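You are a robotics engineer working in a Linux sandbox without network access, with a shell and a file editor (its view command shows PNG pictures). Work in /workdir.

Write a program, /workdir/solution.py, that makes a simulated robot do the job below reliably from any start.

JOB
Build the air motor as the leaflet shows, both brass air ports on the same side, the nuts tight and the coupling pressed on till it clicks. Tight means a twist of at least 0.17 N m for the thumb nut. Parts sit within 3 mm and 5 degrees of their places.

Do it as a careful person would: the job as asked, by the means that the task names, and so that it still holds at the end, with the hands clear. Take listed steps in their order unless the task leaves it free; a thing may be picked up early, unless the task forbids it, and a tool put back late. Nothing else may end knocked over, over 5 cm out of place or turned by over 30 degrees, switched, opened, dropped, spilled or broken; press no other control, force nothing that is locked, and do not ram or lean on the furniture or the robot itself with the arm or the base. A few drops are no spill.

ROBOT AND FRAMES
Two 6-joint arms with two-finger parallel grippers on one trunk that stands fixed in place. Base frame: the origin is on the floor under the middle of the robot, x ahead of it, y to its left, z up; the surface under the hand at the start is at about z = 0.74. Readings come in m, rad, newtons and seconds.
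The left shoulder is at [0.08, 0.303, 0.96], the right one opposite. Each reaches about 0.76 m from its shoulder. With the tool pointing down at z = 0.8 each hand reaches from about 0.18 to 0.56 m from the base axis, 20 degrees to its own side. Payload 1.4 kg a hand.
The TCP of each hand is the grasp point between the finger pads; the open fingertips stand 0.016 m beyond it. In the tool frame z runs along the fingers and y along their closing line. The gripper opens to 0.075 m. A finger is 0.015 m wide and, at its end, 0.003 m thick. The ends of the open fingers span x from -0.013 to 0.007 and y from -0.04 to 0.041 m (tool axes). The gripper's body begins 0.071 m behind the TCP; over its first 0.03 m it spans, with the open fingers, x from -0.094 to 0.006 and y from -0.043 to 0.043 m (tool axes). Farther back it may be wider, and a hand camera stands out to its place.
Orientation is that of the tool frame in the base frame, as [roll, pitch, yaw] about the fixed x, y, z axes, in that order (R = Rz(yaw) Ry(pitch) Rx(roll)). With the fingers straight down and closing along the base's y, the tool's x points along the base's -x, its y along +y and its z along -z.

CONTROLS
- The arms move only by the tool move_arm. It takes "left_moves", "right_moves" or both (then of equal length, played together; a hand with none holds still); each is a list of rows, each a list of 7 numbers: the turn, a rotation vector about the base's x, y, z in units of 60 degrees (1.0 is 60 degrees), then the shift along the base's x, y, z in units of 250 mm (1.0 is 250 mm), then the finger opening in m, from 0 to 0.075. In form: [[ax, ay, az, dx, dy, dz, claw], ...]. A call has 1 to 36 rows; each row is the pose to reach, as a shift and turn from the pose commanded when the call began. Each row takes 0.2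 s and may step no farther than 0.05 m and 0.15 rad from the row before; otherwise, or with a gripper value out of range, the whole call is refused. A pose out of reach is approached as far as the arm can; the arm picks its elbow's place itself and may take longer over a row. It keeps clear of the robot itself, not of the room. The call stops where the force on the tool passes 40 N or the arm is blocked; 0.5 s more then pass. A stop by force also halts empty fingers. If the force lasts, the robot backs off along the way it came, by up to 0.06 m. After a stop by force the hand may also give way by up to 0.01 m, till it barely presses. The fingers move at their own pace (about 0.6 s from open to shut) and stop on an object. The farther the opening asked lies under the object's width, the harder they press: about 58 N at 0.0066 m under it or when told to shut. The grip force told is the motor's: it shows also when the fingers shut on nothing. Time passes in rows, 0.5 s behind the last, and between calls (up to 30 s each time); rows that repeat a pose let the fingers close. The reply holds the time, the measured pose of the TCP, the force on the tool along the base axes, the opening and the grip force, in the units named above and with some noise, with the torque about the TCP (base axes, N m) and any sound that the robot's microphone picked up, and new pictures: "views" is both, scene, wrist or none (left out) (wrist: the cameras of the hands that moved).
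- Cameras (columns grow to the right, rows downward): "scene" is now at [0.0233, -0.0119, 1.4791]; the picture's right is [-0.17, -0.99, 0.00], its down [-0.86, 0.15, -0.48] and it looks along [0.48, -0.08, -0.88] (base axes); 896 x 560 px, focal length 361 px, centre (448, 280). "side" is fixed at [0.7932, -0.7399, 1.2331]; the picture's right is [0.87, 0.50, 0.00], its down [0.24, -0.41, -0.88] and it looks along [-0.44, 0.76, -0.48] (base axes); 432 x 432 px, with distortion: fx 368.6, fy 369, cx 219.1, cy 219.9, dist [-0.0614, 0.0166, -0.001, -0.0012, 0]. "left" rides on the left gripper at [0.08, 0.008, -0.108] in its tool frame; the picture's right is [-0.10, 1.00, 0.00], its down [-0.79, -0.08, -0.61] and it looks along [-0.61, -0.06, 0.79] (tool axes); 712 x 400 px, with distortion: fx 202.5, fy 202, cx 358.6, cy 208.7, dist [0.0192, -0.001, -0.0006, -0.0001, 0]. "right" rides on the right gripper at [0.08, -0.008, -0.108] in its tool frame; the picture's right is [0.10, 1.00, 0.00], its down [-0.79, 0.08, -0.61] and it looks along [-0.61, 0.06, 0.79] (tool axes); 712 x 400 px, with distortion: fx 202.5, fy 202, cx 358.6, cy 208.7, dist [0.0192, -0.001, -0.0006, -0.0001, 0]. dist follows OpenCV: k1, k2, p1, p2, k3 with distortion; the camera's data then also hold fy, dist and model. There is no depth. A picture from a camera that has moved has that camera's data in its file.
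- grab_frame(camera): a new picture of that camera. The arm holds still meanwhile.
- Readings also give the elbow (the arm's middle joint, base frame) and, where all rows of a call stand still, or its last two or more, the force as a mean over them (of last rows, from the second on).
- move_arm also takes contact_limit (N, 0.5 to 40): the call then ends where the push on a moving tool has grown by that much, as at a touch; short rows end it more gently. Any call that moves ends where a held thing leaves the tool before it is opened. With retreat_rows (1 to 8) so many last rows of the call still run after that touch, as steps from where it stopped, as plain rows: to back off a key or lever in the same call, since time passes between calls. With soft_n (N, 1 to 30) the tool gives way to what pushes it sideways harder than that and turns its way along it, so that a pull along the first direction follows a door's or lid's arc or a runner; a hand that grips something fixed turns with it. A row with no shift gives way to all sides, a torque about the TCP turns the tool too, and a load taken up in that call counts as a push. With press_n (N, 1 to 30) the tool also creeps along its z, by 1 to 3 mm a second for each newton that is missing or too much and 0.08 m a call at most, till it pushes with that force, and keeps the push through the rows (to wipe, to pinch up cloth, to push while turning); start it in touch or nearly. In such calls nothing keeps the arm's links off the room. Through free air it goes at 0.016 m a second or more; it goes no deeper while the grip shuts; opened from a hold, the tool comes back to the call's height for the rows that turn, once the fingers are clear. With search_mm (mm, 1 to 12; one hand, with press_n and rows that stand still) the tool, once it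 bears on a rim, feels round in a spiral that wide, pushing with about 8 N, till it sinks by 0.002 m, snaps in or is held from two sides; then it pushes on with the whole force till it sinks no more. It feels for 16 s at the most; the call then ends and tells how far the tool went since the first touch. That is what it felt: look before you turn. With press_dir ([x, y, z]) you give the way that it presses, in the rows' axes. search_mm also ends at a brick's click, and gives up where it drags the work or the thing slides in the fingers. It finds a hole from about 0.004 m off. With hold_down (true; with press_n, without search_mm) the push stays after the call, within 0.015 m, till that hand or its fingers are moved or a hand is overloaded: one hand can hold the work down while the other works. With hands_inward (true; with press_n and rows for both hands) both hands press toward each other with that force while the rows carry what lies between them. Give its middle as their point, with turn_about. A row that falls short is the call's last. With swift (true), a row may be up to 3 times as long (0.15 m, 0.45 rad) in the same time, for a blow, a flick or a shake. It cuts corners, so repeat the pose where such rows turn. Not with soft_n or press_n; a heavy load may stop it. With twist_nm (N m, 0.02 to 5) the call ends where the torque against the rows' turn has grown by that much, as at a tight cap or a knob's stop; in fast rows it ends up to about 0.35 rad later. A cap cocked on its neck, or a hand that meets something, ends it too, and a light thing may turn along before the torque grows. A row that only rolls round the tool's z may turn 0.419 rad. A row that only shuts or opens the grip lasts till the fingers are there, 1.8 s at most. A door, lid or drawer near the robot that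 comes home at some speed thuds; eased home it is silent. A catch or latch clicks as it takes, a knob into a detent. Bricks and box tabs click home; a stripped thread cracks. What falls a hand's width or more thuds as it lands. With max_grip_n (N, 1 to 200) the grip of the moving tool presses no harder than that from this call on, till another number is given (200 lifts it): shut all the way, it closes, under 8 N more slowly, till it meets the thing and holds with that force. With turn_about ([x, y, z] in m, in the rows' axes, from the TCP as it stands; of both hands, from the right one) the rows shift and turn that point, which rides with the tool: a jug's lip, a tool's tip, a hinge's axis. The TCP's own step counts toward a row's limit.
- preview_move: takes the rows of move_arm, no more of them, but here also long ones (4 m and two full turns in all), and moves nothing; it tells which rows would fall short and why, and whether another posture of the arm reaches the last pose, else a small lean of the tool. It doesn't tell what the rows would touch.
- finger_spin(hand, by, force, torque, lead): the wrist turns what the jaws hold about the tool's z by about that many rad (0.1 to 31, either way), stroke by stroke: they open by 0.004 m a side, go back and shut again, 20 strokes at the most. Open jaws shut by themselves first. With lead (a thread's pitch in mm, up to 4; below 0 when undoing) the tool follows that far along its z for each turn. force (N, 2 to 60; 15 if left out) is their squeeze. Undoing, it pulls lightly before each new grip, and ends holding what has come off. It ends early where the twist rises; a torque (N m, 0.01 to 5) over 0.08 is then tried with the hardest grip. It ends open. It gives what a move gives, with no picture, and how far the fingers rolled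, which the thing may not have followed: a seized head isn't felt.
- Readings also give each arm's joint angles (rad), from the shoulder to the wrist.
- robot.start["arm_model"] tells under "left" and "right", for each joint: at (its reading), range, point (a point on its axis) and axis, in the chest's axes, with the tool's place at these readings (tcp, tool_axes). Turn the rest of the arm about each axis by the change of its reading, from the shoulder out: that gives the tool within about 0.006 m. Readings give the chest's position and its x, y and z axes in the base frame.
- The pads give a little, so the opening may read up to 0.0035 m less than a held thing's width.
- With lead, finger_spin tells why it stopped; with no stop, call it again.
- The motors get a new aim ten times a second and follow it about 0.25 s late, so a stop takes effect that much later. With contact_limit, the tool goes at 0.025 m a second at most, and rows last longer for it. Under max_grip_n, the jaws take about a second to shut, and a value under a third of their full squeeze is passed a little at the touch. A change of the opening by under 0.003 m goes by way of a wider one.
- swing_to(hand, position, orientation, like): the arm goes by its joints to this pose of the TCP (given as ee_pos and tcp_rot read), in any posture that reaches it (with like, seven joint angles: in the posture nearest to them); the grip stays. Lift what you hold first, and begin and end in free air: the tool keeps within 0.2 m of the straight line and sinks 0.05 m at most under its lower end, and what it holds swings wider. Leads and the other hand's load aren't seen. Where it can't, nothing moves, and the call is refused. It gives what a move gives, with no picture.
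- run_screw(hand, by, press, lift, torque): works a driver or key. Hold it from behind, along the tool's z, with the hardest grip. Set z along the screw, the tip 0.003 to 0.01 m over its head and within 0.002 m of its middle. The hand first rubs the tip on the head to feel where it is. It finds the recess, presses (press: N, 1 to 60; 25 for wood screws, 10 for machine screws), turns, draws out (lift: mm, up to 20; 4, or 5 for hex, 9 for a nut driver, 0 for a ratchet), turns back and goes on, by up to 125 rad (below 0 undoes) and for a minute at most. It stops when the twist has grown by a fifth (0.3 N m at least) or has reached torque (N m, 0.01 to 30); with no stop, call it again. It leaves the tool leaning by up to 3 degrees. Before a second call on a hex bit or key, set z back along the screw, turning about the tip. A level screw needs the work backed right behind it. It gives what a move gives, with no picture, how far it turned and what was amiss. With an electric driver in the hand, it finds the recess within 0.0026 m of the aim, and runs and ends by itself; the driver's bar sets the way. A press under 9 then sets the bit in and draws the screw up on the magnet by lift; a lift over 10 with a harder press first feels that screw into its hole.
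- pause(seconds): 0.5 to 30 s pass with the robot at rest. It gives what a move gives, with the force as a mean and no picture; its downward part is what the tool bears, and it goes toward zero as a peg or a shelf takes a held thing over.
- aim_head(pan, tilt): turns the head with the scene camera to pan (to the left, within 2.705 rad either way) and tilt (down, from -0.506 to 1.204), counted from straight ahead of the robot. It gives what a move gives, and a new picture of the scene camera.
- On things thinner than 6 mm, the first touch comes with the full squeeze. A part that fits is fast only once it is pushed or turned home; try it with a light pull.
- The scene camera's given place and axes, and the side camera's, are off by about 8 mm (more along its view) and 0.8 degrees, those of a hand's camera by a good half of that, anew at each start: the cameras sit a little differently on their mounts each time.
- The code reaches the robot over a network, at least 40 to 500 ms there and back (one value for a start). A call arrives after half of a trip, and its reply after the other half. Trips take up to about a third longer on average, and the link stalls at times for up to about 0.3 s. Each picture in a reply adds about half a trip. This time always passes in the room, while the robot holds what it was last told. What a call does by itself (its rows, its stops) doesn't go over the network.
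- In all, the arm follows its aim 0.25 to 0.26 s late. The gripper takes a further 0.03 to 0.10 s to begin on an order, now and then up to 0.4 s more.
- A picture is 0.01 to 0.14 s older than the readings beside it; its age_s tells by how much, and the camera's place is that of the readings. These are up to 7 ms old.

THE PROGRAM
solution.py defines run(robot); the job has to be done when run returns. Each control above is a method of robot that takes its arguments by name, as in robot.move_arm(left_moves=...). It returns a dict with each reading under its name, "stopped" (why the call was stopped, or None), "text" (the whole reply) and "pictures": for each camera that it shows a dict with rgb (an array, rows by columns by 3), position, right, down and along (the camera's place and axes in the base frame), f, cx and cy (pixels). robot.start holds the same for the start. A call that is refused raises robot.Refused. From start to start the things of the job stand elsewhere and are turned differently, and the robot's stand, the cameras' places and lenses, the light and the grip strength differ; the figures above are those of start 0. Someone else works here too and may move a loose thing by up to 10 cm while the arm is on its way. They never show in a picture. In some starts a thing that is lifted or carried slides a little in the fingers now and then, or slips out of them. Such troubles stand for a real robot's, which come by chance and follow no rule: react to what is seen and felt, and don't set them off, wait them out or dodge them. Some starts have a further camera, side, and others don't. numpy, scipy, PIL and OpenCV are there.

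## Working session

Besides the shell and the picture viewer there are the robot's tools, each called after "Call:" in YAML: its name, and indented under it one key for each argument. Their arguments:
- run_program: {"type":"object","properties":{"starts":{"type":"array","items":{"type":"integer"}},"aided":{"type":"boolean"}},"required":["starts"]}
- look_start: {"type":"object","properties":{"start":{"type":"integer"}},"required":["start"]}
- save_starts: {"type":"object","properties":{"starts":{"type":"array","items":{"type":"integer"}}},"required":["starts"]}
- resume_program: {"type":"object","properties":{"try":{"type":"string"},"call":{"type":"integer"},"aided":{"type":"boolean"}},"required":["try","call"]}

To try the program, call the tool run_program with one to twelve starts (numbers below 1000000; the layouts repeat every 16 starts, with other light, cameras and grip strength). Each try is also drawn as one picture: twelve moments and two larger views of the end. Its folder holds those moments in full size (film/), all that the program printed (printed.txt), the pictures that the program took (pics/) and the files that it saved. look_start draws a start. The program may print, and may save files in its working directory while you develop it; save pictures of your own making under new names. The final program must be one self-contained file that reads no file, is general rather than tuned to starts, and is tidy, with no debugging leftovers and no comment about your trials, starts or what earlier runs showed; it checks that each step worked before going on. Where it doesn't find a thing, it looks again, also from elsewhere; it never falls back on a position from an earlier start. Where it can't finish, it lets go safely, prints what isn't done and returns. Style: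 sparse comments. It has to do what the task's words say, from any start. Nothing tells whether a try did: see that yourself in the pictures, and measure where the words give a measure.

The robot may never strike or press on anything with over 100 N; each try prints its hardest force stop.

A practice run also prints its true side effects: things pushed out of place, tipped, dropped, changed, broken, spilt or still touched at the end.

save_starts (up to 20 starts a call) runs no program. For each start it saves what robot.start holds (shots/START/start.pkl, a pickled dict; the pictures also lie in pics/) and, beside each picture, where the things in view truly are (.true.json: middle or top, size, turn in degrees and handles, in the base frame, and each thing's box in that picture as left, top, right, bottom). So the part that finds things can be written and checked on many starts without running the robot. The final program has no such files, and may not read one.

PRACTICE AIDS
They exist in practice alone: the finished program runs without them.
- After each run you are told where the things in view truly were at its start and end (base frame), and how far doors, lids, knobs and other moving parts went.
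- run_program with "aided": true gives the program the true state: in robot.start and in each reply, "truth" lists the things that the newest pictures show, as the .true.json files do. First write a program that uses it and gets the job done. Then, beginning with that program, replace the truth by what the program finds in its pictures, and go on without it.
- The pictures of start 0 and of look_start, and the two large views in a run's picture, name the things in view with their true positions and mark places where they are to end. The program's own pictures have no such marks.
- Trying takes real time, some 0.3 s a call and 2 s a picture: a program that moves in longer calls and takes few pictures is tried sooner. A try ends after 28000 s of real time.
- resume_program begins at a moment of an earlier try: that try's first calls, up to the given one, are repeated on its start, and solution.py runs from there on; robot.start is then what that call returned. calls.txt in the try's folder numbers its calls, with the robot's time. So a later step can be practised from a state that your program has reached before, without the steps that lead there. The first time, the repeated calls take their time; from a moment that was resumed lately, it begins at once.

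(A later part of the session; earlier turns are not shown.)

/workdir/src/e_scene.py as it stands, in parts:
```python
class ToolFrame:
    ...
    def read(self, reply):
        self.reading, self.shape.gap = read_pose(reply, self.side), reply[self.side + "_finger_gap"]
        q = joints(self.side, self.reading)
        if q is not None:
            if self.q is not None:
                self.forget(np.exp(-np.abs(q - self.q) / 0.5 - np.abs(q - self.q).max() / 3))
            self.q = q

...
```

```bash
cd /workdir; cat src/e_scene.py src/e_sweep.py; cat dev/hook.py dev/util.py
```

```text
class ToolFrame:
    """Where a hand truly is: its reading, plus errors of the joints (fixed, sagging, wandering) and of the mounts."""
    FIXED, SAG, WANDER, SHOULDER, FLANGE = slice(0, 6), slice(6, 10), slice(10, 16), slice(16, 22), slice(22, 28)
    DRIFT = 0.15 * DEG

    def __init__(self, filt, side, reply):
        self.filter, self.side, self.shape, self.name = filt, side, Gripper(), side
        sd = np.r_[np.array([0.8, 1, 1, 3, 3, 3.5, 0.3, 0.3, 0.3, 0.4]) * DEG, [self.DRIFT] * 6,
                   spread(4, 0.6), spread(0.6, 0.5)]
        self.i, self.errors, self.q, self.key = filt.add(self, sd), np.zeros(len(sd)), None, None
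        self.errors[self.SAG] = np.array([0.3, 0.25, 0.45, 1.2]) * DEG
        # The arm is set up so that the joint errors shift the tool little in the middle of its range.
        q = joints(side, pose(DOWN, SHOULDER[side] * [0, 0.7, 0] + [0.38, 0, 0.85]))
        mix = np.eye(len(sd))
        mix[16:19, self.FIXED] = -DOWN @ jacobian(side, q)[:3]
        filt.P[self.i, self.i] = mix @ filt.P[self.i, self.i] @ mix.T
        self.read(reply)

    def read(self, reply):
        self.reading, self.shape.gap = read_pose(reply, self.side), reply[self.side + "_finger_gap"]
        q = joints(self.side, self.reading)
        if q is not None:
            if self.q is not None:
                self.forget(np.exp(-np.abs(q - self.q) / 0.5 - np.abs(q - self.q).max() / 3))
            self.q = q

    def forget(self, stay):
        i, P, stay = np.arange(28)[self.WANDER] + self.i.start, self.filter.P, np.broadcast_to(stay, 6)
        self.errors[self.WANDER] *= stay
        P[i] *= stay[:, None]
        P[:, i] *= stay
        P[i, i] += (1 - stay ** 2) * self.DRIFT ** 2

    def design(self, q):
        T, points, axes = chain(self.side, q)
        hand = apply(T, [-0.04, 0, -0.11])
        levers = [(0.3 * points[2] + 0.4 * points[3] + 0.3 * hand - points[1]) / 0.3,
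                  (0.5 * points[3] + 0.4 * hand - 0.9 * points[2]) / 0.25, (hand - points[3]) / 0.1, (hand - points[4]) / 0.1]
        sag = np.zeros((6, 4))
        sag[1:5] = np.diag([r[0] * a[1] - r[1] * a[0] for r, a in zip(levers, axes[1:])])
        return np.hstack([np.eye(6), sag, np.eye(6)])

    def mounts(self, e):
        shoulder = pose(None, SHOULDER[self.side])
        return nudge(shoulder, e[self.SHOULDER]) @ inv(shoulder), nudge(np.eye(4), e[self.FLANGE])

    def true_pose(self, q):
        e = self.errors + self.filter.x[self.i]
        stand, flange = self.mounts(e)
        return stand @ forward(self.side, q + self.design(q) @ e[:16]) @ flange

    def joints_for(self, T):
        """The joint readings at which the hand is truly at T, and the room left to the joints' ends."""
        stand, flange = self.mounts(self.errors)
        true = joints(self.side, inv(stand) @ T @ inv(flange))
        if slack(true) < -0.2:
            return None, -1.0
        q = true - self.design(true - self.errors[self.FIXED]) @ self.errors[:16]
        return q, min(slack(q), slack(true) + 0.02, 6 * trunk_room(self.side, forward(self.side, q)))

    def pose(self):
        key = self.q.tobytes() + (self.errors + self.filter.x[self.i]).tobytes()
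        if key != self.key:
            self.key, self.cached = key, self.true_pose(self.q)
        return self.cached

    def jacobian(self):
        J = np.zeros((6, len(self.filter.x)))
        J[:, self.i] = np.hstack([jacobian(self.side, self.q) @ self.design(self.q),
                                  adjoint(inv(self.pose()) @ pose(None, SHOULDER[self.side])), np.eye(6)])
        return J

    def commit(self):
        self.errors += self.filter.x[self.i]


def term(filt, outline, rel, sigma):
    """What one outline, fitted at rel, says about the filter's unknowns."""
    now, A = filt.between(outline.view.camera, outline.body)
    H, b, _ = outline.measure(rel, sigma)
    soft = np.linalg.inv(np.eye(6) + H @ np.diag(spread(0.06, 0.1) ** 2))
    return A, soft @ H, soft @ (b + H @ (twist(now, rel) + A @ filt.x))


class Match:
    def __init__(self, outline, rel, prior):
        self.outline = outline
        self.rel, self.share = outline.settle(rel, prior, (2, 1.6, 1.3, 1))
        d = twist(outline.rel, self.rel)
        self.tint, self.surprise = outline.tint(self.rel)[0, 0], d @ prior @ d
        self.merit = self.share + 0.5 * self.tint
        self.score = self.merit - 0.008 * self.surprise
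        self.place = outline.view.camera.pose() @ self.rel


def locate(view, body, others, cov, places=(None,)):
    """The best match of a body near its expected pose, or near one of several; None if it is out of sight."""
    cov = cov + np.diag(spread(0.15, 0.15) ** 2)
    found = []
    for place in places:
        outline = Outline(view, body, others, place)
        if outline.size > 8:
            found += [(score, outline, rel) for score, rel in outline.search(cov, 3 if len(places) == 1 else 1)]
    taken = [apply(inv(view.camera.pose()), t.pose()[:3, 3]) for t in others if t is not body and t.name == body.name]
    found = sorted((f for f in found if all(norm(f[2][:3, 3] - p) > body.shape.radius for p in taken)), key=lambda f: -f[0])
    return max((Match(outline, rel, np.linalg.inv(cov)) for _, outline, rel in found[:4]),
               key=lambda m: m.score, default=None)


class Scene:
    """All that is known about the bench."""

    def __init__(self):
        self.filter = Filter()
        self.world = Frame(self.filter, None, np.eye(4), np.zeros(6))
        self.things, self.tools, self.walls = [], [], np.zeros((0, 3))

    def add(self, kind, T, sd):
        thing = Frame(self.filter, None, T, sd, SHAPES[kind], kind)
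        thing.port = thing.nearest = 0.0
        self.things.append(thing)
        return thing

    def all(self, kind):
        return [t for t in self.things if t.name == kind]

    def cloud(self, near, reach=0.3, without=None):
        clouds = [self.walls]
        for thing in self.things:
            T = thing.pose()
            if not thing.rides_on(without) and norm(T[:3, 3] - near) < reach + thing.shape.span:
                clouds.append(apply(T, thing.shape.skin))
        P = np.vstack(clouds)
        return P[norm(P - near) < reach]

    def doubt(self, camera, body, P=None):
        A = self.filter.between(camera, body)[1]
        return A @ (self.filter.P if P is None else P) @ A.T

    def has_moved(self, view, thing, freedom):
        """Tries whether a thing is seen better with that much more variance, and if so grants it."""
        others = self.things + self.tools
        part = max((t for t in self.things if t.rides_on(thing) and (t is thing or t.name in ("cylinder", "plate"))),
                   key=lambda t: Outline(view, t, others).size * DISTINCT.get(t.shape.colour, 1))
        cov, A = self.doubt(view.camera, part), adjoint(inv(part.pose()) @ thing.pose())
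        near = locate(view, part, others, cov)
        if near is None or near.share > 0.85 and near.surprise < 8:
            return False
        wide = locate(view, part, others, cov + A @ freedom @ A.T) or near
        d = twist(wide.outline.rel, wide.rel)
        odd = d @ np.linalg.solve(cov + np.diag(spread(0.3, 1) ** 2), d) > 12
        if odd and wide.share > 0.55 and wide.merit > max(0.68, near.merit + 0.05 - 0.004 * near.surprise):
            note("  MOVED", thing.name, part.name, f6(d), "%.2f > %.2f" % (wide.merit, near.merit))
            self.filter.P[thing.i, thing.i] += freedom
            return True
        return False

    def fit(self, view, wanted=(), extra=3):
        """Corrects the filter by one view, from the wanted things and a few landmarks. Returns the matches."""
        filt, others, camera = self.filter, self.things + self.tools, view.camera
        ranked = []
        for thing in self.things:
            if thing in wanted or not isinstance(thing.parent, ToolFrame):
                C = apply(inv(camera.pose()) @ thing.pose(), thing.shape.middle)
                if C[2] > 0.02 and view.within(view.pixels(C), -40):
                    outline = Outline(view, thing, others)
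                    if outline.seen > (0.08 if thing in wanted else 0.4):
                        ranked.append((outline.size * outline.seen * DISTINCT.get(thing.shape.colour, 1), thing))
        ranked = [thing for _, thing in sorted(ranked, key=lambda r: -r[0])]
        marks = [thing for thing in ranked if thing not in wanted][:extra]
        terms, P, found = [], filt.P, {}
        for thing in ranked + [t for t in ranked[:2] if t in wanted]:
            if thing not in found and (thing in wanted or thing in marks):
                cov = self.doubt(camera, thing, P)
                match = locate(view, thing, others, cov)
                least = (0.52 if thing in wanted else 0.65) + 0.2 * ramp(np.sqrt(np.trace(cov[:3, :3])), 0.004, 0.015)
                if match and match.share > 0.42 and match.score > least:
                    found[thing] = match
                    terms.append(term(filt, match.outline, match.rel, 1))
                    P = filt.solve(terms)
        outlines = [Outline(view, thing, others) for thing in found]
        for sigma in (1.3, 1, 1):
            terms = [term(filt, o, filt.between(camera, o.body)[0], sigma) for o in outlines if o.size > 4]
            filt.solve(terms)
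        filt.commit(terms)
        for thing in found:
            if thing.name in PORTS:
                thing.port += self.port_sign(view, thing, 1) - self.port_sign(view, thing, -1)
        return found

    def port_sign(self, view, thing, side):
        """Brass seen on one flank of a part, less a share of what a port there would show, in square mm."""
        T, eye, (half, level) = thing.pose() @ pose(np.diag([side, side, 1])), view.camera.pose()[:3, 3], PORTS[thing.name]
        across = np.linspace(-half, half, 5)
        P = apply(T, np.array(block(across, [-30.2], level + across) + block(across, [-29], [level + half + 1.2])) * MM)
        facing = unit(eye - P) @ T[:3, :3]
        area = np.r_[-facing[:25, 1] * 0.16 * half ** 2, facing[25:, 2] * half] * view.within(view.project(P))
        for other in self.things + self.tools:
            U = inv(T if other is thing else other.pose())
            area *= ~other.shape.blocks(apply(U, P), apply(U, eye))
        rim = view.project(apply(T, np.array(block((-8, 8), (-32, -25), (level - 8, level + 8))) * MM))
        mask = cv2.fillConvexPoly(np.zeros(view.size[::-1], np.uint8), cv2.convexHull(np.round(rim).astype(np.int32)), 1)
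        for other in self.all("nut") + self.all("vane"):
            rim = np.clip(view.project(apply(other.pose(), other.shape.corners)), -2000, 2000).round().astype(np.int32)
            cv2.polylines(cv2.fillConvexPoly(mask, cv2.convexHull(rim), 0), [cv2.convexHull(rim)], True, 0, 5)
        expected, pixel = np.maximum(area, 0).sum(), apply(inv(view.camera.pose()), P[12])[2] / view.f[0] / MM
        brass = (view.colour("brass") * mask).sum() * pixel ** 2
        return (min(brass, 0.7 * expected + 5) - 0.2 * expected) / max(pixel, 1)


DISTINCT = {"metal": 0.4, "orange": 0.5, "white": 0.15}
PORTS = {"base": (4, 8), "cylinder": (5, 20)}
# ---------------------------------------------------------------- finding things anywhere on the bench

CELL = 0.004
GRID = np.stack(np.meshgrid(np.arange(0.1, 0.95, CELL), np.arange(-0.72, 0.72, CELL), indexing="ij"), -1)
COUNTS = {"cylinder": 1, "plate": 1, "nut": 2, "coupling": 1, "bearing": 2, "bearing rack": 1, "vane rack": 1,
          "base": 1, "rotor": 1}
LEANS = [np.eye(3), *(rot(27 * DEG * rz(a)[0]) for a in np.arange(6) * np.pi / 3)]


def from_above(view, image, height=0.0):
    """A picture laid out over the grid of the bench."""
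    C = apply(inv(view.camera.pose()), np.dstack([GRID, np.full(GRID.shape[:2], TABLE + height)]))
    uv = view.pixels(C)
    return view.sample(image, uv) * (view.within(uv) & (C[..., 2] > 0.03))


def largest(mask):
    count, labels, stats, _ = cv2.connectedComponentsWithStats(mask.astype(np.uint8), connectivity=4)
    return (labels == 1 + stats[1:, 4].argmax() if count > 1 else labels > 0).astype(np.uint8)


def round_kernel(size):
    return cv2.getStructuringElement(cv2.MORPH_ELLIPSE, (int(size / CELL) | 1,) * 2)


def free_bench(view):
    """The part of the grid that is bench top, and points on the leaflet that stands on it."""
    bench = (from_above(view, view.colour("bench")) > 0.5).astype(np.uint8)
    bench = largest(cv2.morphologyEx(bench, cv2.MORPH_OPEN, round_kernel(0.012)))
    rim = max(cv2.findContours(bench, cv2.RETR_EXTERNAL, cv2.CHAIN_APPROX_SIMPLE)[0], key=len)
    bench = cv2.fillPoly(bench, [rim], 1)
    whole = cv2.fillPoly(0 * bench, [cv2.convexHull(rim)], 1)
    notch = (whole > bench) & (GRID[..., 0] > 0.4)
    notch = cv2.morphologyEx(notch.astype(np.uint8), cv2.MORPH_OPEN, round_kernel(0.06))
    leaflet = largest(notch * cv2.dilate((from_above(view, view.colour("white")) > 0.5).astype(np.uint8), round_kernel(0.1)))
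    foot = GRID[leaflet > cv2.erode(leaflet, round_kernel(0.012), borderValue=1)][::3]
    back = np.r_[0.4 * unit(foot.sum(0)), 1]
    walls = np.vstack([np.c_[foot, np.full(len(foot), TABLE)] + h * back for h in np.arange(0, 0.29, 0.02)])
    bench = whole * cv2.morphologyEx(bench, cv2.MORPH_CLOSE, round_kernel(0.1), borderValue=0) > leaflet
    return cv2.erode(bench.astype(np.uint8), round_kernel(0.02)), walls


def in_picture(view, region):
    """The pixels that show a region of the grid."""
    uv = np.stack(np.meshgrid(*(np.arange(1.5, n, 4) for n in view.size)), -1)
    cell = ((view.on_plane(uv, TABLE)[..., :2] - GRID[0, 0]) / CELL).astype(np.float32)
    return cv2.resize(cv2.remap(region.astype(np.float32), cell[..., 1], cell[..., 0], cv2.INTER_LINEAR), view.size)


def peaks(view, shape, others, allowed, count):
    """Places on the bench where the picture has a blob of the shape's colour and size."""
    plain = shape.colour in ("metal", "white")
    image = view.colour("grey" if plain else shape.colour) * in_picture(view, allowed)
    for other in others:
        if isinstance(other.shape, Shape) and (plain or other.shape.colour == shape.colour):
            for blob in other.shape.blobs:
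                rim = cv2.convexHull(np.round(view.project(apply(other.pose(), blob))).astype(np.int32))
                cv2.polylines(cv2.fillConvexPoly(image, rim, 0), [rim], True, 0, 3)
    level = from_above(view, image, 0.022 if shape.colour == "red" else min(shape.middle[2], 0.03))
    width = min(shape.radius, 0.06) / CELL / 1.6
    score = (cv2.GaussianBlur(level, (0, 0), width) - 0.7 * cv2.GaussianBlur(level, (0, 0), 3 * width)) * allowed
    score *= score >= cv2.dilate(score, round_kernel(shape.radius + 0.01))
    found, least = [], max(0.04, 0.2 * score.max())
    while len(found) < count and score.max() > least:
        found.append(GRID[np.unravel_index(score.argmax(), score.shape)])
        score[norm(GRID - found[-1]) < max(0.02, 1.2 * shape.radius)] = 0
    return found


def rests(kind, fallen=False):
    """The ways a thing may lie, as poses over the place of its middle."""
    shape = SHAPES[kind]
    step = 15 * DEG if shape.colour == "white" else 30 * DEG
    poses = [pose(rz(a), UP * TABLE) for a in np.arange(0, shape.period or step, step)]
    if kind == "bearing":
        poses = [pose(R, UP * (TABLE + 0.02)) for R in LEANS]
    return poses


def detect(view, kind, others, allowed, count=4):
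    """Matches of a kind of thing within a region, the best first."""
    shape, found = SHAPES[kind], []
    sd = spread([max(4, shape.radius / MM / 8)] * 2 + [0.5], [0.5, 0.5, 4 if shape.colour == "white" else 9])
    body = Frame(Filter(), None, np.eye(4), sd, shape, kind)
    for x, y in peaks(view, shape, others, allowed, count):
        match = locate(view, body, others, np.diag(sd ** 2), [shifted(T, [x, y, 0]) for T in rests(kind)])
        if match and match.share > 0.5 and match.score > 0.75 and all(
                norm(match.place[:3, 3] - m.place[:3, 3]) > 0.012 for m in found):
            found.append(match)
    return sorted(found, key=lambda m: -m.score)
# ---- dev hook
np.set_printoptions(precision=3,suppress=True,linewidth=170)
_log=open('dev.log','a',buffering=1)
class Spy:
    def __init__(s,robot,n=0): s.r=robot; s.n=n; s.start=robot.start; s.Refused=robot.Refused; s.clock=0; s.truth=None; s.all={}
    def __getattr__(s,k):
        f=getattr(s.r,k)
        def g(**kw):
            r=f(**kw); s.n+=1; s.clock=r.get('clock',s.clock); s.truth=r.get('truth',s.truth); s.all.update({(t['name'],*np.round(t['centre'][:2],2)):t for t in r.get('truth',[])})
            extra=[l for l in r['text'].split('\n') if not l.startswith(('left_','right_','clock','chest','head','left joints','right joints','truth'))]
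            if k!='grab_frame' and (extra or r['stopped']): note('  <%s>'%k,extra)
            return r
        return g
SPY=None
def note(*w): print('%4d %6.1f'%(SPY.n,SPY.clock),*w,file=_log)
_fit=Scene.fit
def err(t):
    if not SPY.truth or "rack" in t.name: return ''
    c=apply(t.pose(),[0,-0.0015*(t.name in('base','cylinder')),t.shape.height/2]); L=[x for x in SPY.truth if x['name'].split()[-1]==t.name]
    if not L: return '?'
    x=min(L,key=lambda x:norm(c-x['centre'])); return 'E%s%s z%.0f-%.0f'%(t.name[:2],mm(c-x['centre']),*(np.array(x['foot_top_z'])*1e3-740))+(' t%s'%x['tilt'] if x['tilt'] else '')+(' y%.0f'%(wrap(heading(t.pose())-x['yaw']*DEG,t.shape.period)/DEG) if t.shape.period else '')
def _spyfit(s,view,wanted=(),extra=3):
    kw=dict(extra=extra)
    snap=io.BytesIO(); _P(snap).dump((s,view,wanted,kw)); open('v%04d.pkl'%SPY.n,'wb').write(snap.getvalue()) if SNAP else 0
    t0=time.time(); before=view.camera.pose(); rel={t:inv(before)@t.pose() for t in wanted}; found=_fit(s,view,wanted,**kw); after=view.camera.pose()
    outs=[Outline(view,t,s.things+s.tools) for t in dict.fromkeys([*found,*wanted])]
    note('  look',getattr(view.camera.parent,'side','head')[0],'%.1fs'%(time.time()-t0),' '.join('%s%s %.2f/%.2f/%.0f'%(t.name[:4],'*'*(t in wanted),m.share,m.tint,m.surprise) for t,m in found.items()),'MISS' if set(wanted)-set(found) else '',*[t.name for t in wanted if t not in found],
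         *['| d%s %s'%(t.name[:3],f6(twist(rel[t],inv(after)@t.pose()))) for t in wanted[:1]],*[err(t) for t in wanted[:2]])
    cv2.imwrite('raw%04d.png'%SPY.n,view.rgb[...,::-1]) if SNAP else 0; cv2.imwrite('o%04d.jpg'%SPY.n,draw(view,[(o,o.rel) for o in outs if len(o.P)]),[1,90])
    return found
Scene.fit=_spyfit
SNAP=False
_play=Arm.play
def _spyplay(s,commands,opening=None,**kw):
    r=_play(s,commands,opening,**kw)
    with open('moves.pkl','ab') as f: pickle.dump(dict(n=SPY.n,side=s.side,cmd=s.command,read=s.tool.reading,F=r[s.side+'_wrist_force'],Tq=r[s.side+'_torque'],held=s.held and s.held.name,kw=kw,true=s.pose()),f)
    return r
Arm.play=_spyplay
def checkpoint(job,name=''):
    save(job,'ck%d.pkl'%SPY.n); note('CHECKPOINT',SPY.n,name)
def from_truth(job,T):
    sc=job.scene
    for n in 'base cylinder plate rotor nut coupling bearing vane'.split():
        for t in T.get(n,[]):
            Tt=pose(rz(t['yaw']*DEG),[*t['centre'][:2],t['foot_top_z'][0]])
            if n in('base','cylinder'): Tt=Tt@pose(None,[0,0.0015,0])
            sc.add(n,Tt,spread([0.6,0.6,0.05 if n not in('bearing','vane') else 0.3],[0.05,0.05,0.5 if SHAPES[n].period else 0.01] if n!='vane' else [1.5,1,1]))
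    v=np.mean([t['centre'] for t in T['vane']],0); a=rz(T['vane'][0]['yaw']*DEG)
    sc.add('vane rack',pose(a,[*v[:2],0.74]),spread([1,1,0.05],[0.05,0.05,0.5]))
    b=np.mean([t['centre'] for t in T['bearing']],0)
    sc.add('bearing rack',pose(a,np.r_[b[:2],0.74]+a@[0,0.03,0]),spread([1,1,0.05],[0.05,0.05,0.5]))
    sc.walls=np.array([[0.71+0.6*z,y,0.74+z] for z in np.arange(0,0.27,0.02) for y in np.arange(-0.2,0.2,0.02)])
def state(arm): 
    r=arm.reply; s=arm.side
    return 'read-cmd %s F %s Tq %s gap %.4f'%(mm(arm.tool.reading[:3,3]-arm.command[:3,3]),r[s+'_wrist_force'],r[s+'_torque'],r[s+'_finger_gap'])
def begin(robot,resume=None):
    global SPY
    SPY=Spy(robot,int(resume.split('ck')[-1][:-4]) if resume else 0)
    return load('/workdir/runs/'+resume,SPY) if resume else Job(SPY)
def draw(v,outs,s=2,box=None):
    im=cv2.resize(v.rgb[...,::-1],None,fx=s,fy=s,interpolation=cv2.INTER_CUBIC)
    for o,rel in outs:
        for p,w in zip(v.pixels(apply(rel,o.P)),o.weight): cv2.circle(im,tuple(np.round(((p+0.5)*s-0.5)*16).astype(int).tolist()),8*(s>3)+4,(0,0,255) if w>=1 else (0,255,255),-1,cv2.LINE_AA,4)
    return im if box is None else im[box[1]*s:box[3]*s,box[0]*s:box[2]*s]
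def truth(r):
    T={}
    for t in r['truth']: T.setdefault(t['name'].split()[-1],[]).append(t)
    return T
def f6(d): return np.round(np.asarray(d)*[1e3,1e3,1e3,57.3,57.3,57.3],1).tolist()
def mm(p): return np.round(np.asarray(p)*1e3,1).tolist()
def show(T): return '%s yaw %.1f lean %.1f'%(mm(T[:3,3]),heading(T)/DEG,lean(T)/DEG)
class Fx:
    def __init__(s,T,shape=None,name=''): s.T=T; s.shape=shape; s.name=name
    def pose(s): return s.T
import pickle,io,time,json,os
class _P(pickle.Pickler):
    def persistent_id(s,o):
        if isinstance(o,Shape): return 'shape:'+[k for k,v in SHAPES.items() if v is o][0]
        if type(o).__name__=='Spy': return 'robot:'
        if isinstance(o,type) and globals().get(o.__name__) is o and o.__module__==Scene.__module__: return 'class:'+o.__name__
        if isinstance(o,View): o.maps={}; o.__dict__.pop('oriented',None); o.__dict__.pop('tone',None)
class _U(pickle.Unpickler):
    robot=None
    def persistent_load(s,p):
        k,n=p.split(':'); return SHAPES[n] if k=='shape' else globals()[n] if k=='class' else s.robot
def save(o,path):
    with open(path,'wb') as f: _P(f).dump(o)
def load(path,robot=None):
    with open(path,'rb') as f:
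        u=_U(f); u.robot=robot; return u.load()
```

```bash
cd /workdir; cat dev/fake.py dev/common.py; for s in 2 4; do echo == $s; grep -nE "stroke|tight|HOLD|INSPECT" runs/032_start$s/dev.log | cut -c1-190 | tail -32; done; ls runs/032_start2
```

```text
# offline kinematic stand-in: python3 dev/fake.py RUN/ckN.pkl ...
exec(open('/workdir/dev/common.py').read())
import traceback
LOG=[]
def note(*w): LOG.append(' '.join(map(str,w)))
def state(arm): return ''
class Spy:
    class Refused(Exception): pass
    def __init__(s): s.t=0; s.n=0; s.width=0.02; s.tq=0
    def move_arm(s,**kw):
        s.n+=1
        for arm in s.job.arms:
            rows=kw.get(arm.side+'_moves')
            if not rows: continue
            assert len(rows)<=36; last=np.zeros(7)
            for r in np.array(rows):
                assert norm(r[3:6]-last[3:6])*0.25<=0.05 and norm(rotvec(rot(r[:3]*60*DEG)@rot(last[:3]*60*DEG).T))<=0.15*(3 if kw.get('swift') else 1) and 0<=r[6]<=0.075,(r,last); last=r
            T=pose(rot(last[:3]*60*DEG)@arm.command[:3,:3],arm.command[:3,3]+last[3:6]*0.25); s.t+=0.2*len(rows)+0.6
            q=joints(arm.side,T)
            if q is not None and arm.load:
                Tt=arm.tool.true_pose(q); force=arm.load*Tt[2,:3]; point=apply(arm.held.rel,arm.held.shape.middle)
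                T=forward(arm.side,q-jacobian(arm.side,q).T@np.r_[force,np.cross(point,force)]/STIFFNESS)
            s.r[arm.side+'_ee_pos']=T[:3,3]; s.r[arm.side+'_tcp_rot']=Rotation.from_matrix(T[:3,:3]).as_euler('xyz')
            s.r[arm.side+'_finger_gap']=last[6] or s.width; s.r[arm.side+'_torque']=[0,0,0.6]
        s.r['stopped']='twist' if 'twist_nm' in kw and s.job.holding else None; s.r['text']='snap'
        return dict(s.r)
class M: merit=1; share=1
def fake():
    Scene.fit=lambda s,view,wanted=(),extra=3:{t:M for t in wanted}
    Scene.has_moved=lambda *a:False
    Arm.view=lambda s:None
    Bench.take_stock=lambda s:None
    co=Hands.close_on
    def close_on(s,arm,thing,grip): s.robot.width=grip.width; s.holding=getattr(s,'holding',0) or grip is FLANKS; co(s,arm,thing,grip)
    Hands.close_on=close_on
fake(); TRIES=1
def play(job,tag,verbose=False):
    R=job.robot; R.job=job; R.r={}; job.holding=False
    for a in job.arms: R.r.update({k:v for k,v in a.reply.items() if k.startswith(a.side)})
    LOG.clear(); t0=time.time(); name='site'
    try:
        job.choose_site()
        for name,step in job.steps(): note('STEP',name); job.attempt(step)
        job.clear_hands(); res='ok'
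    except Exception as e:
        res='FAILED %s: %r'%(name,e)
        if not isinstance(e,Trouble) or verbose: traceback.print_exc()
    picks=[l.split() for l in LOG if l.startswith('PICK')]
    print(tag,res,'%.0fs cpu, %.0fs, %d calls'%(time.time()-t0,R.t,R.n),mm(job.site[:2,3]),' '.join('%s%s%.0f'%(p[1][:2],p[2][0].upper(),180-float(p[10])) for p in picks),'relays',LOG.count('RELAY'),flush=True)
    if verbose: print('\n'.join(l for l in LOG if not l.startswith('  ')))
    return res
if __name__=='__main__':
    for p in sys.argv[1:]:
        if p!='-v': play(load(p,Spy()),p.split('/')[-2],'-v' in sys.argv)
import sys,pickle,json,glob,time,os
import numpy as np
np.set_printoptions(precision=3,suppress=True,linewidth=170)
for f in sorted(glob.glob('/workdir/src/*.py')): exec(compile(open(f).read(),f,'exec'))
exec(compile(open('/workdir/dev/util.py').read(),'util','exec'))
def moves(run):
    f=open(sorted(glob.glob('/workdir/runs/%s*/moves.pkl'%run),key=len)[0],'rb'); M={}
    try:
        while 1: m=pickle.load(f); M[m['n']]=m
    except EOFError: return M
== 2
80: 101  181.7 INSPECT cylinder True [-0.2, -0.1, 0.1] yaw 0.2 lean 0.4
101: 132  231.1 INSPECT plate True [-0.3, -0.2, -0.5] yaw 0.0 lean 1.1
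115: 158  262.4 INSPECT nut True [-0.0, 0.1, 6.0] yaw -74.9 lean 0.2
123: 172  291.6   stroke 235 height 5.3 read-cmd [7.5, -4.2, 10.9] F [0.0, -0.3, 4.3] Tq [-0.02, 0.05, 0.06] gap 0.0226
126: 179  315.0   stroke 235 height 4.6 read-cmd [7.0, -3.8, 10.7] F [-0.4, 0.3, 3.6] Tq [-0.12, -0.07, 0.07] gap 0.0229
129: 186  337.2   stroke 234 height 3.9 read-cmd [8.1, -4.3, 10.9] F [-0.2, 0.0, 4.7] Tq [-0.24, -0.1, 0.06] gap 0.0228
132: 193  358.6   stroke 229 height 3.3 read-cmd [7.3, -3.6, 11.4] F [0.9, 0.7, 3.3] Tq [-0.04, -0.05, 0.07] gap 0.0224
135: 200  381.8   stroke 229 height 2.7 read-cmd [8.0, -3.9, 10.7] F [1.3, -1.6, 4.3] Tq [-0.17, -0.1, 0.05] gap 0.0228
138: 207  405.3   stroke 229 height 2.0 read-cmd [7.8, -4.6, 10.6] F [0.8, 0.4, 3.1] Tq [-0.19, -0.01, 0.0] gap 0.0232
141: 214  428.0   stroke 229 height 1.4 read-cmd [7.3, -4.1, 10.2] F [-0.3, -1.6, 3.6] Tq [-0.12, -0.12, 0.05] gap 0.0223
144: 221  450.5   stroke 230 height 0.7 read-cmd [8.1, -4.1, 10.8] F [0.3, -0.5, 3.8] Tq [-0.1, -0.04, 0.05] gap 0.0229
147: 228  465.1   stroke 35 height 0.6 read-cmd [3.0, -6.1, 10.9] F [-1.2, 0.4, 4.0] Tq [0.12, 0.13, -0.01] gap 0.0228
149: 234  474.1 HOLD [331.1, 1.1, 795.5] yaw -106.5 lean 120.0
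162: 260  507.9   stroke 58 height 0.5 read-cmd [2.4, -5.4, 10.5] F [-2.6, 1.0, 3.1] Tq [-0.08, -0.09, 0.03] gap 0.0227
165: 267  518.4   stroke 58 height 0.4 read-cmd [3.3, -5.9, 8.9] F [-1.0, 2.0, 3.6] Tq [-0.12, -0.09, -0.01] gap 0.0229
168: 274  529.6   stroke 57 height 0.2 read-cmd [2.3, -5.1, 9.5] F [-1.9, 1.5, 2.7] Tq [-0.15, -0.1, 0.02] gap 0.0225
171: 281  540.5   stroke 57 height 0.0 read-cmd [2.6, -5.3, 9.2] F [-2.0, 1.4, 3.7] Tq [-0.02, -0.02, 0.06] gap 0.0229
174: 288  551.5   stroke 57 height -0.1 read-cmd [2.0, -6.0, 10.4] F [-2.1, 0.9, 3.9] Tq [-0.03, -0.06, 0.1] gap 0.0223
178: 295  560.7   stroke 27 height -0.2 read-cmd [0.0, 0.0, 0.0] F [2.5, -0.7, 0.0] Tq [-0.11, -0.12, -0.12] gap 0.0221
181: 302  569.2   tight 1.54 0.29 lag -2.02
182: 303  571.1   tight 0.80 0.41 lag -2.75
183: 304  573.1   tight 0.52 0.44 lag -3.04
185: 307  575.1 INSPECT nut True [0.0, -0.1, -1.2] yaw -74.9 lean 0.3
186: 307  575.1 CHECKPOINT 307 tight
== 4
172: 279  592.4   tight 1.32 0.14 lag -2.25
173: 280  594.5   tight 1.26 0.13 lag -2.31
174: 281  596.5   tight 1.03 0.14 lag -2.54
175: 282  598.6   tight 1.43 0.11 lag -2.14
176: 283  600.7   tight 1.54 0.13 lag -2.02
177: 284  602.8   tight 1.03 0.09 lag -2.54
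181: 291  611.6   stroke 3 height 0.0 read-cmd [0.0, 0.0, 0.0] F [-5.5, -3.7, 0.6] Tq [-0.13, 0.02, -0.11] gap 0.0229
184: 298  621.0   tight 1.71 0.13 lag -1.85
185: 299  623.1   tight 1.72 0.15 lag -1.85
186: 300  625.2   tight 1.37 0.16 lag -2.19
187: 301  627.2   tight 1.49 0.15 lag -2.08
188: 302  629.3   tight 1.43 0.10 lag -2.13
189: 303  631.4   tight 1.49 0.16 lag -2.08
190: 304  633.5   tight 1.60 0.15 lag -1.96
191: 305  635.6   tight 1.37 0.19 lag -2.19
192: 306  637.7   tight 1.20 0.18 lag -2.37
193: 307  639.8   tight 1.49 0.18 lag -2.08
194: 308  641.9   tight 1.15 0.19 lag -2.42
195: 309  643.9   tight 1.66 0.17 lag -1.91
196: 310  646.1   tight 1.20 0.16 lag -2.37
197: 311  648.2   tight 1.20 0.17 lag -2.37
198: 312  650.3   tight 1.49 0.16 lag -2.08
199: 313  652.3   tight 1.20 0.18 lag -2.36
200: 314  654.4   tight 1.49 0.19 lag -2.08
201: 315  656.5   tight 1.49 0.19 lag -2.08
202: 316  658.5   tight 1.15 0.19 lag -2.42
203: 317  660.6   tight 1.37 0.18 lag -2.19
204: 318  662.7   tight 1.09 0.27 lag -2.48
205: 319  664.8   tight 0.34 0.35 lag -3.23
206: 320  666.9   tight 0.11 0.39 lag -3.46
208: 323  669.0 INSPECT nut True [-0.0, -0.0, -0.4] yaw -105.0 lean 0.6
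209: 323  669.0 CHECKPOINT 323 tight
calls.txt
ck101.pkl
ck132.pkl
ck158.pkl
ck23.pkl
ck234.pkl
ck307.pkl
ck69.pkl
dev.log
film
film.png
moves.pkl
o0003.jpg
o0005.jpg
o0007.jpg
o0009.jpg
o0011.jpg
o0013.jpg
o0015.jpg
o0017.jpg
o0019.jpg
o0021.jpg
o0023.jpg
o0025.jpg
o0028.jpg
o0032.jpg
o0035.jpg
o0037.jpg
o0040.jpg
o0046.jpg
o0048.jpg
o0051.jpg
o0055.jpg
o0058.jpg
o0060.jpg
o0063.jpg
o0069.jpg
o0071.jpg
o0074.jpg
o0078.jpg
o0081.jpg
o0083.jpg
o0087.jpg
o0101.jpg
o0103.jpg
o0106.jpg
o0110.jpg
o0113.jpg
o0115.jpg
o0119.jpg
o0132.jpg
o0134.jpg
o0137.jpg
o0141.jpg
o0144.jpg
o0146.jpg
o0150.jpg
o0158.jpg
o0160.jpg
o0163.jpg
o0167.jpg
o0169.jpg
o0176.jpg
o0183.jpg
o0190.jpg
o0197.jpg
o0204.jpg
o0211.jpg
o0218.jpg
o0225.jpg
o0236.jpg
o0239.jpg
o0243.jpg
o0246.jpg
o0248.jpg
o0251.jpg
o0255.jpg
o0257.jpg
o0264.jpg
o0271.jpg
o0278.jpg
o0285.jpg
o0292.jpg
o0299.jpg
o0307.jpg
o0309.jpg
o0347.jpg
o0418.jpg
o0489.jpg
pics
printed.txt
solution.py
```

```bash
cd /workdir; python3 - <<'E'
import glob,os,re,time
for run in ('031','032'):
  t0=min(os.path.getmtime(f) for f in glob.glob('runs/%s*/o*.jpg'%run))
  for d in sorted(glob.glob('runs/%s_start*'%run)):
    clock={}
    for l in open(d+'/dev.log'):
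        m=re.match(r'\s*(\d+)\s+([\d.]+) ',l)
        if m: clock[int(m[1])]=float(m[2])
    fs=sorted(glob.glob(d+'/o*.jpg'))
    pts=[(int(f[-8:-4]),os.path.getmtime(f)-t0) for f in fs]
    k=max(1,len(pts)//12)
    cpu=sum(float(x) for x in re.findall(r'look . ([\d.]+)s',open(d+'/dev.log').read()))
    print(d[5:],'lookcpu %.0f'%cpu,' '.join('%d:%.0f/%.0f'%(n,clock.get(n,-1),t) for n,t in pts[::k]+pts[-1:]))
E
nproc; free -m; ps aux --sort=-%cpu | head -8
```

```text
031_start0 lookcpu 9 3:6/1 5:21/13 8:33/21 8:33/21
031_start1 lookcpu 153 3:8/1 30:92/75 67:153/137 124:246/239 177:328/324 230:420/422 278:509/523 331:601/642 374:669/762 441:785/978 484:850/1083 554:1052/1487 631:1287/2172 676:1381/2431
031_start10 lookcpu 43 3:8/1 10:34/22 16:47/37 22:60/52 28:75/66 38:89/82 49:108/102 58:124/117 67:139/134 86:168/161 95:184/180 115:219/216 125:231/230 143:261/266 148:271/274
031_start12 lookcpu 162 3:8/0 33:93/76 89:200/194 146:307/303 222:467/476 273:564/577 324:652/680 376:750/836 429:848/1000 491:960/1185 539:1039/1318 620:1283/1853 708:1554/2649 717:1571/2668
032_start0 lookcpu 5 3:6/2 5:19/15 7:24/21 7:24/21
032_start11 lookcpu 16 3:7/94 4:16/108 6:22/117 8:26/124 10:30/130 13:37/140 16:48/152 18:53/160 20:57/166 22:61/171 24:65/177 26:70/185 28:75/192 30:80/198 32:86/204 32:86/204
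032_start14 lookcpu 19 3:6/0 5:18/12 7:23/19 10:34/28 13:44/39 15:49/49 17:54/60 19:57/68 21:63/79 23:68/90 25:74/101 25:74/101
032_start15 lookcpu 18 3:5/61 5:17/75 7:22/85 9:27/95 11:29/102 13:33/111 16:40/122 19:49/133 21:52/140 23:56/147 25:61/154 27:66/162 29:71/169 29:71/169
032_start2 lookcpu 56 3:6/2 15:38/43 28:68/107 48:96/168 69:128/228 87:160/278 115:205/363 144:245/443 167:273/503 204:391/746 243:486/952 264:512/1056 307:575/1298 489:851/2320
032_start4 lookcpu 57 3:7/1 14:41/40 24:64/91 39:95/148 56:129/204 83:175/283 98:206/335 123:243/409 143:274/478 166:333/592 201:452/867 229:512/992 247:539/1097 295:615/1430 505:966/2766 505:966/2766
032_start5 lookcpu 18 3:7/62 5:20/81 7:26/93 10:35/109 13:46/124 15:50/131 17:55/138 19:59/145 21:65/152 23:70/162 25:76/169 25:76/169
032_start7 lookcpu 21 3:7/61 5:20/76 7:25/85 9:29/93 11:32/99 14:41/112 17:52/128 20:62/140 22:67/147 24:70/154 26:75/161 28:79/167 30:84/174 32:90/181 34:95/188 34:95/188
032_start8 lookcpu 13 3:6/62 5:18/80 7:22/88 9:26/97 11:31/106 14:40/121 16:44/128 18:47/133 20:52/142 22:57/149 24:62/155 24:62/155
2
               total        used        free      shared  buff/cache   available
Mem:            3987         305        3739          13         131        3681
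Swap:              0           0           0
USER       PID %CPU %MEM    VSZ   RSS TTY      STAT START   TIME COMMAND
root         1  0.6  0.3  68308 13852 ?        S<Ll 16:18   1:46 /process_api --firecracker-init --addr 0.0.0.0:2024 --max-ws-buffer-size 32768 --block-local-connections --log-vsock-port 5002 --control-vsock-port 5001 --listen-vsock-port 2024 --tcp-readiness-only --auth-required
root      5365  0.5  0.0      0     0 ?        I    19:15   0:34 [kdamond.0]
root      6088  0.0  0.0      0     0 ?        I    20:15   0:00 [kworker/0:2-virtio_vsock]
root      3945  0.0  0.0      0     0 ?        I    18:02   0:01 [kworker/1:2-virtio_vsock]
root      6094  0.0  0.0      0     0 ?        I    20:15   0:00 [kworker/1:0-cgroup_pidlist_destroy]
root        15  0.0  0.0      0     0 ?        I    16:18   0:03 [rcu_preempt]
```

```bash
cd /workdir; cat src/b_shapes.py | sed -n 100,220p; sed -n 95,176p src/a_geom.py
```

```text
    def edges(self, eye):
        """Rows of point, tangent, outward normal and weight for the edges that face the eye."""
        X, A, B, radius, kind = np.split(self.rims, [3, 6, 9, 10], axis=1)
        a, b = (((eye - X) * N).sum(1, keepdims=True) for N in (A, B))
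        contour = (kind == 1) & (a * b < 0)
        facing = np.where(kind == 1, (a > 0) | (b > 0), (b > 0) & ((a > 0) | (kind == 2)))
        out = unit(np.where(contour, A * np.abs(b) + B * np.abs(a), A + B))
        weight = facing * np.where(contour | (kind == 2), 1, np.where(kind == 1, 0.35, 0.15))
        rows = [np.hstack([X + radius * (out - A - B), np.cross(A, B), out, weight, X + 0.1 * MM * out])]
        for discs, z0, z1, _ in self.solids:
            d = np.array(discs, float)
            e = eye[:2] / MM - d[:, :2]
            if (norm(e) < d[:, 2] + 2).any():
                continue
            z = np.linspace(z0 + 1, z1 - 1, max(2, round((z1 - z0) / 1.7)))
            for sign in (-1, 1):
                angle = np.arctan2(e[:, 1], e[:, 0]) + sign * np.arccos(d[:, 2] / norm(e))
                k = (sign * wrap(angle - angle[0])).argmax() if len(d) == 1 else self.outermost(d, angle, eye)
                n = np.array([np.cos(angle[k]), np.sin(angle[k]), 0])
                Q = (np.r_[d[k, :2], 0] + d[k, 2] * n + np.outer(z, UP)) * MM
                real = self.inside(Q - 0.4 * MM * n, self.grid) & ~self.inside(Q + 0.5 * MM * n, self.grid)
                rows.append(np.c_[Q, np.tile(np.r_[UP, n], (len(z), 1)), real, Q + 0.1 * MM * n])
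        rows = np.vstack(rows)
        return rows[rows[:, 9] > 0]

    @staticmethod
    def outermost(discs, angle, eye):
        N = np.c_[np.cos(angle), np.sin(angle)]
        return (N @ discs[:, :2].T + discs[:, 2] - (N @ eye[:2] / MM)[:, None]).max(1).argmin()


def block(xs, ys, zs):
    return [(x, y, z) for x in xs for y in ys for z in zs]


class Gripper(Solid):
    """The hand in its tool frame. Finger points are (x, distance from the pad's plane, z)."""
    INNER = np.array([(6, 0, 16), (-5.8, 0.1, 15.8), (-23.9, 0.3, -6), (-49.3, 2.3, -35), (-70, 3, -58)]) * MM
    OUTER = np.array([(6, 2.9, 16), (7.2, 7, -12.2), (8.8, 18.4, -43.6), (7, 27, -58)]) * MM
    SECTIONS = [block((-6, 6), (0, 3), [16]), block((-29, 7.2), (0, 7), [-12]), block((-52, 8.5), (1, 17), [-38]),
                block((-74, 8.5), (2, 27), [-58]), block((-90, 8.5), (2, 27), [-70])]
    FINGER = [np.array(a + b) * MM for a, b in zip(SECTIONS, SECTIONS[1:])]
    BODY = [np.array(b) * MM for b in (block((-94, 7), (-48, 48), (-66, -101)), block((-84, -4), (-40, 40), (-101, -215)),
                                       block((63, 97), (-25, 25), (-93, -130)), block((0, 70), (-16, 16), (-108, -135)))]
    FACES = [np.unique(ConvexHull(piece).equations.round(6), axis=0) for piece in FINGER + BODY]
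    colour, middle, span = None, np.array([-0.04, 0, -0.07]), 0.13
    low, high = np.array([-0.097, -0.07, -0.17]), np.array([0.012, 0.07, 0.018])

    def __init__(self):
        self.gap = 0.075

    @classmethod
    def pieces(cls, gap):
        return [(p + [0, gap / 2, 0]) * [1, s, 1] for p in cls.FINGER for s in (-1, 1)] + cls.BODY

    @classmethod
    def distance(cls, P, gap, fingers=True):
        """How near the points, given in the tool frame, come to the hand."""
        P = P[(np.abs(P - [0, 0, -0.1]) < [0.125, 0.095, 0.145]).all(1)]
        if not len(P):
            return 0.03
        Q = np.c_[P[:, 0], np.abs(P[:, 1]) - gap / 2, P[:, 2]]
        return min(0.03, *(((Q if i < len(cls.FINGER) else P) @ f[:, :3].T + f[:, 3]).max(1).min()
                           for i, f in enumerate(cls.FACES) if fingers or i >= len(cls.FINGER)))

    def inside(self, P):
        x, y, z = P[..., 0], np.abs(P[..., 1]) - self.gap / 2, P[..., 2]
        back = np.interp(-z, -self.INNER[1:, 2], self.INNER[1:, 0])
        front, thick = (np.interp(-z, -self.OUTER[:, 2], self.OUTER[:, k]) for k in (0, 1))
        finger = (z < 0.017) & (x > back - MM) & (x < front + MM) & (y > -0.8 * MM) & (y < thick + MM)
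        body = (z < -0.056) & (y < np.maximum(0.029, 0.047 - self.gap / 2)) & ((z > -0.105) | (y < 0.035 - self.gap / 2))
        return finger | body

    def edges(self, eye):
        rows = []
        for sign in (-1, 1):
            for line, out in ((self.INNER, -1), (self.OUTER, 1), (np.array([self.INNER[0], self.OUTER[0]]), 0)):
                line = line * [1, sign, 1] + [0, sign * self.gap / 2, 0]
                normal = np.array([0, sign * out, 1 - abs(out)])
                if out < 0 and sign * eye[1] > self.gap / 2 - 0.006:
                    continue
                for a, b in zip(line, line[1:]):
                    for t in np.linspace(0.15, 0.85, int(np.clip(norm(b - a) / (1.5 * MM), 2, 10))):
                        p = a + t * (b - a)
                        if p[2] > (-0.045 if out > 0 else -0.022):
                            rows.append([*p, *unit(b - a), *normal, 1 if out else 3, *p])
        return np.array(rows)


def rotor_shape():
    ways = [np.array(u) for u in ((1, 0), (0, 1), (-1, 0), (0, -1))]
    slots = [box(7, 20, -1.8, 1.8), box(-20, -7, -1.8, 1.8), box(-1.8, 1.8, 7, 20), box(-1.8, 1.8, -20, -7)]
    creases = [(17.9 * u + 1.8 * s * u[::-1], 9, 48.2, u, -s * u[::-1]) for u in ways for s in (-1, 1)]
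    return Shape("metal", [(disc(4.9), 0, 9, 0.8), (disc(18), 9, 48.2, 0.5), (disc(4.9), 48.2, 77.2, 1)],
                 [(s, 9, 48.2, 0.3) for s in slots], creases=creases, period=np.pi / 2)


LEMON = [(0, 0, 27), (32, 0, 8), (-32, 0, 8)]
STUDS = (-32, 32)
SHAPES = {
    "base": Shape("metal", [(LEMON, 0, 16, 0.6), *((disc(2.9, x), 16, 82, 0.8) for x in STUDS)],
                  [(disc(13.15), 8, 16, 0.5), (disc(6), 0, 8, 0.3)], lumps=[(box(-5, 5, -30, -26), 3, 13, 0)],
                  period=2 * np.pi),
    "cylinder": Shape("green", [(LEMON, 0, 40, 0.6)],
                      [(disc(20.6, 0, 2), 0, 40, 0.5), *((disc(3.45, x), 0, 40, 0.5) for x in STUDS)],
                      lumps=[(box(-6, 6, -30, -26), 14, 26, 0)], period=2 * np.pi),
    "plate": Shape("dark", [(LEMON, 0, 14, 0.6)],
                   [(disc(13.05), 6, 14, 0.5), (disc(5.7), 0, 6, 0.3), *((disc(3.65, x), 0, 14, 0.5) for x in STUDS)],
                   period=np.pi),
    "rotor": rotor_shape(),
    "nut": Shape("yellow", [(disc(6.9), 0, 14.2, 0.5), (disc(12.1), 14.2, 26, 0.6)], [(disc(3.1), 0, 26, 0.5)]),
    "coupling": Shape("blue", [(disc(10.9), 0, 24.4, 0.6), (disc(7.5), 24.4, 32, 0.6)]),
    "bearing": Shape("red", [(disc(12.8), 0, 8, 0.6)], [(disc(5.4), 0, 8, 0.6)], rings=[(disc(7.1), 8), (disc(11.9), 8)]),
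    "vane": Shape("orange", [(box(-5.45, 5.45, -1.5, 1.5, 0.4), 0, 39, 0.4)], period=np.pi),
    "vane rack": Shape("white", [(box(-20, 20, -86, 86, 0.5), 0, 6, 0.5), (box(-11, 11, -72, 72, 0.5), 6, 18, 0.3)],
                       step=2.5, period=np.pi),
    "bearing rack": Shape("white", [(box(-25, 25, -85, 85, 0.5), 0, 16, 0.5)], [(disc(6, 0, 55), 4, 16, 0.3)],
                          lumps=[(disc(r, 0, y), z0, z1, 0) for y in (-5, -55) for r, z0, z1 in ((6, 16, 26), (4, 26, 32))],
                          step=2.5, period=2 * np.pi),
}
    return np.arctan2(T[1, 0], T[0, 0])


def lean(T):
    return np.arccos(np.clip(T[2, 2], -1, 1))


def ramp(x, lo, hi):
    return np.clip((x - lo) / (hi - lo), 0, 1)


def spread(mm, deg):
    """Standard deviations of a pose; each argument is one number or three."""
    return np.r_[np.broadcast_to(mm, 3) * MM, np.broadcast_to(deg, 3) * DEG]


# ---------------------------------------------------------------- arm kinematics

SHOULDER = {"left": np.array([0.06, 0.3, 0.96]), "right": np.array([0.06, -0.3, 0.96])}
UPPER, FORE, WRIST, HAND = 0.264, np.array([0.245, 0, 0.06]), 0.074, np.array([0.044, 0, 0.1663])
CRANK = np.arctan2(FORE[2], FORE[0])
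Q_MIN = np.array([-2.5, -1.536, CRANK + 0.12, -1.536, -1.536, -2.059])
Q_MAX = np.array([2.5, 2.059, 3.054, 1.536, 1.536, 2.059])


def chain(side, q):
    """Tool pose, and a point on and the direction of each joint axis."""
    A = rz(q[0])
    shoulder = SHOULDER[side] + 0.02 * A[:, 0]
    elbow = shoulder + A @ ry(q[1]) @ [0, 0, UPPER]
    wrist = elbow + A @ ry(q[1] + q[2] - np.pi / 2) @ FORE
    B = A @ ry(q[1] + q[2] + q[3] - np.pi)
    centre = wrist - WRIST * B[:, 2]
    R = B @ rx(q[4]) @ rz(q[5]) @ DOWN
    points = np.array([SHOULDER[side], shoulder, elbow, wrist, centre, centre])
    axes = np.array([UP, A[:, 1], A[:, 1], A[:, 1], B[:, 0], -R[:, 2]])
    return pose(R, centre + R @ HAND), points, axes


def forward(side, q):
    return chain(side, q)[0]


def jacobian(side, q):
    T, points, axes = chain(side, q)
    return np.hstack([np.cross(axes, T[:3, 3] - points) @ T[:3, :3], axes @ T[:3, :3]]).T


def joints(side, T):
    """Joint angles for a tool pose, or None if it is too far away."""
    W = T[:3, 3] - T[:3, :3] @ HAND - SHOULDER[side]
    turn = np.arctan2(W[1], W[0])
    M = rz(-turn) @ T[:3, :3] @ DOWN
    pitch = np.arctan2(M[0, 2], M[2, 2])
    r, z = np.hypot(W[0], W[1]) - 0.02 + WRIST * np.sin(pitch), W[2] + WRIST * np.cos(pitch)
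    fore = np.hypot(FORE[0], FORE[2])
    c = (r * r + z * z - UPPER ** 2 - fore ** 2) / (2 * UPPER * fore)
    if abs(c) > 1:
        return None
    bend = np.arccos(c)
    lift = np.arctan2(r, z) - np.arctan2(fore * np.sin(bend), UPPER + fore * c)
    return np.array([turn, lift, bend + CRANK, pitch + np.pi - lift - bend - CRANK,
                     -np.arcsin(np.clip(M[1, 2], -1, 1)), np.arctan2(M[1, 0], M[1, 1])])


def slack(q):
    """How far the nearest joint is from its end; negative if out of reach."""
    return -1.0 if q is None else min((q - Q_MIN).min(), (Q_MAX - q).min())


def trunk_room(side, T):
    """How far the hand is from the space that the robot keeps free round its trunk and shoulder."""
    P, radius = apply(T, [[-0.035, 0, -0.031], [0.061, 0, -0.111]]), np.array([0.09, 0.061])
    trunk = norm(np.maximum(P[:, ::2] - [0.145, 0.825], 0))
    return (np.minimum(trunk, norm(P - SHOULDER[side]) - [0.058, 0.046]) - radius).min()


def tool_axes(yaw, tilt=0.0):
    """Fingers down, then leaning by tilt toward the heading yaw; they close across that heading."""
    return rz(yaw) @ ry(-tilt) @ DOWN
```

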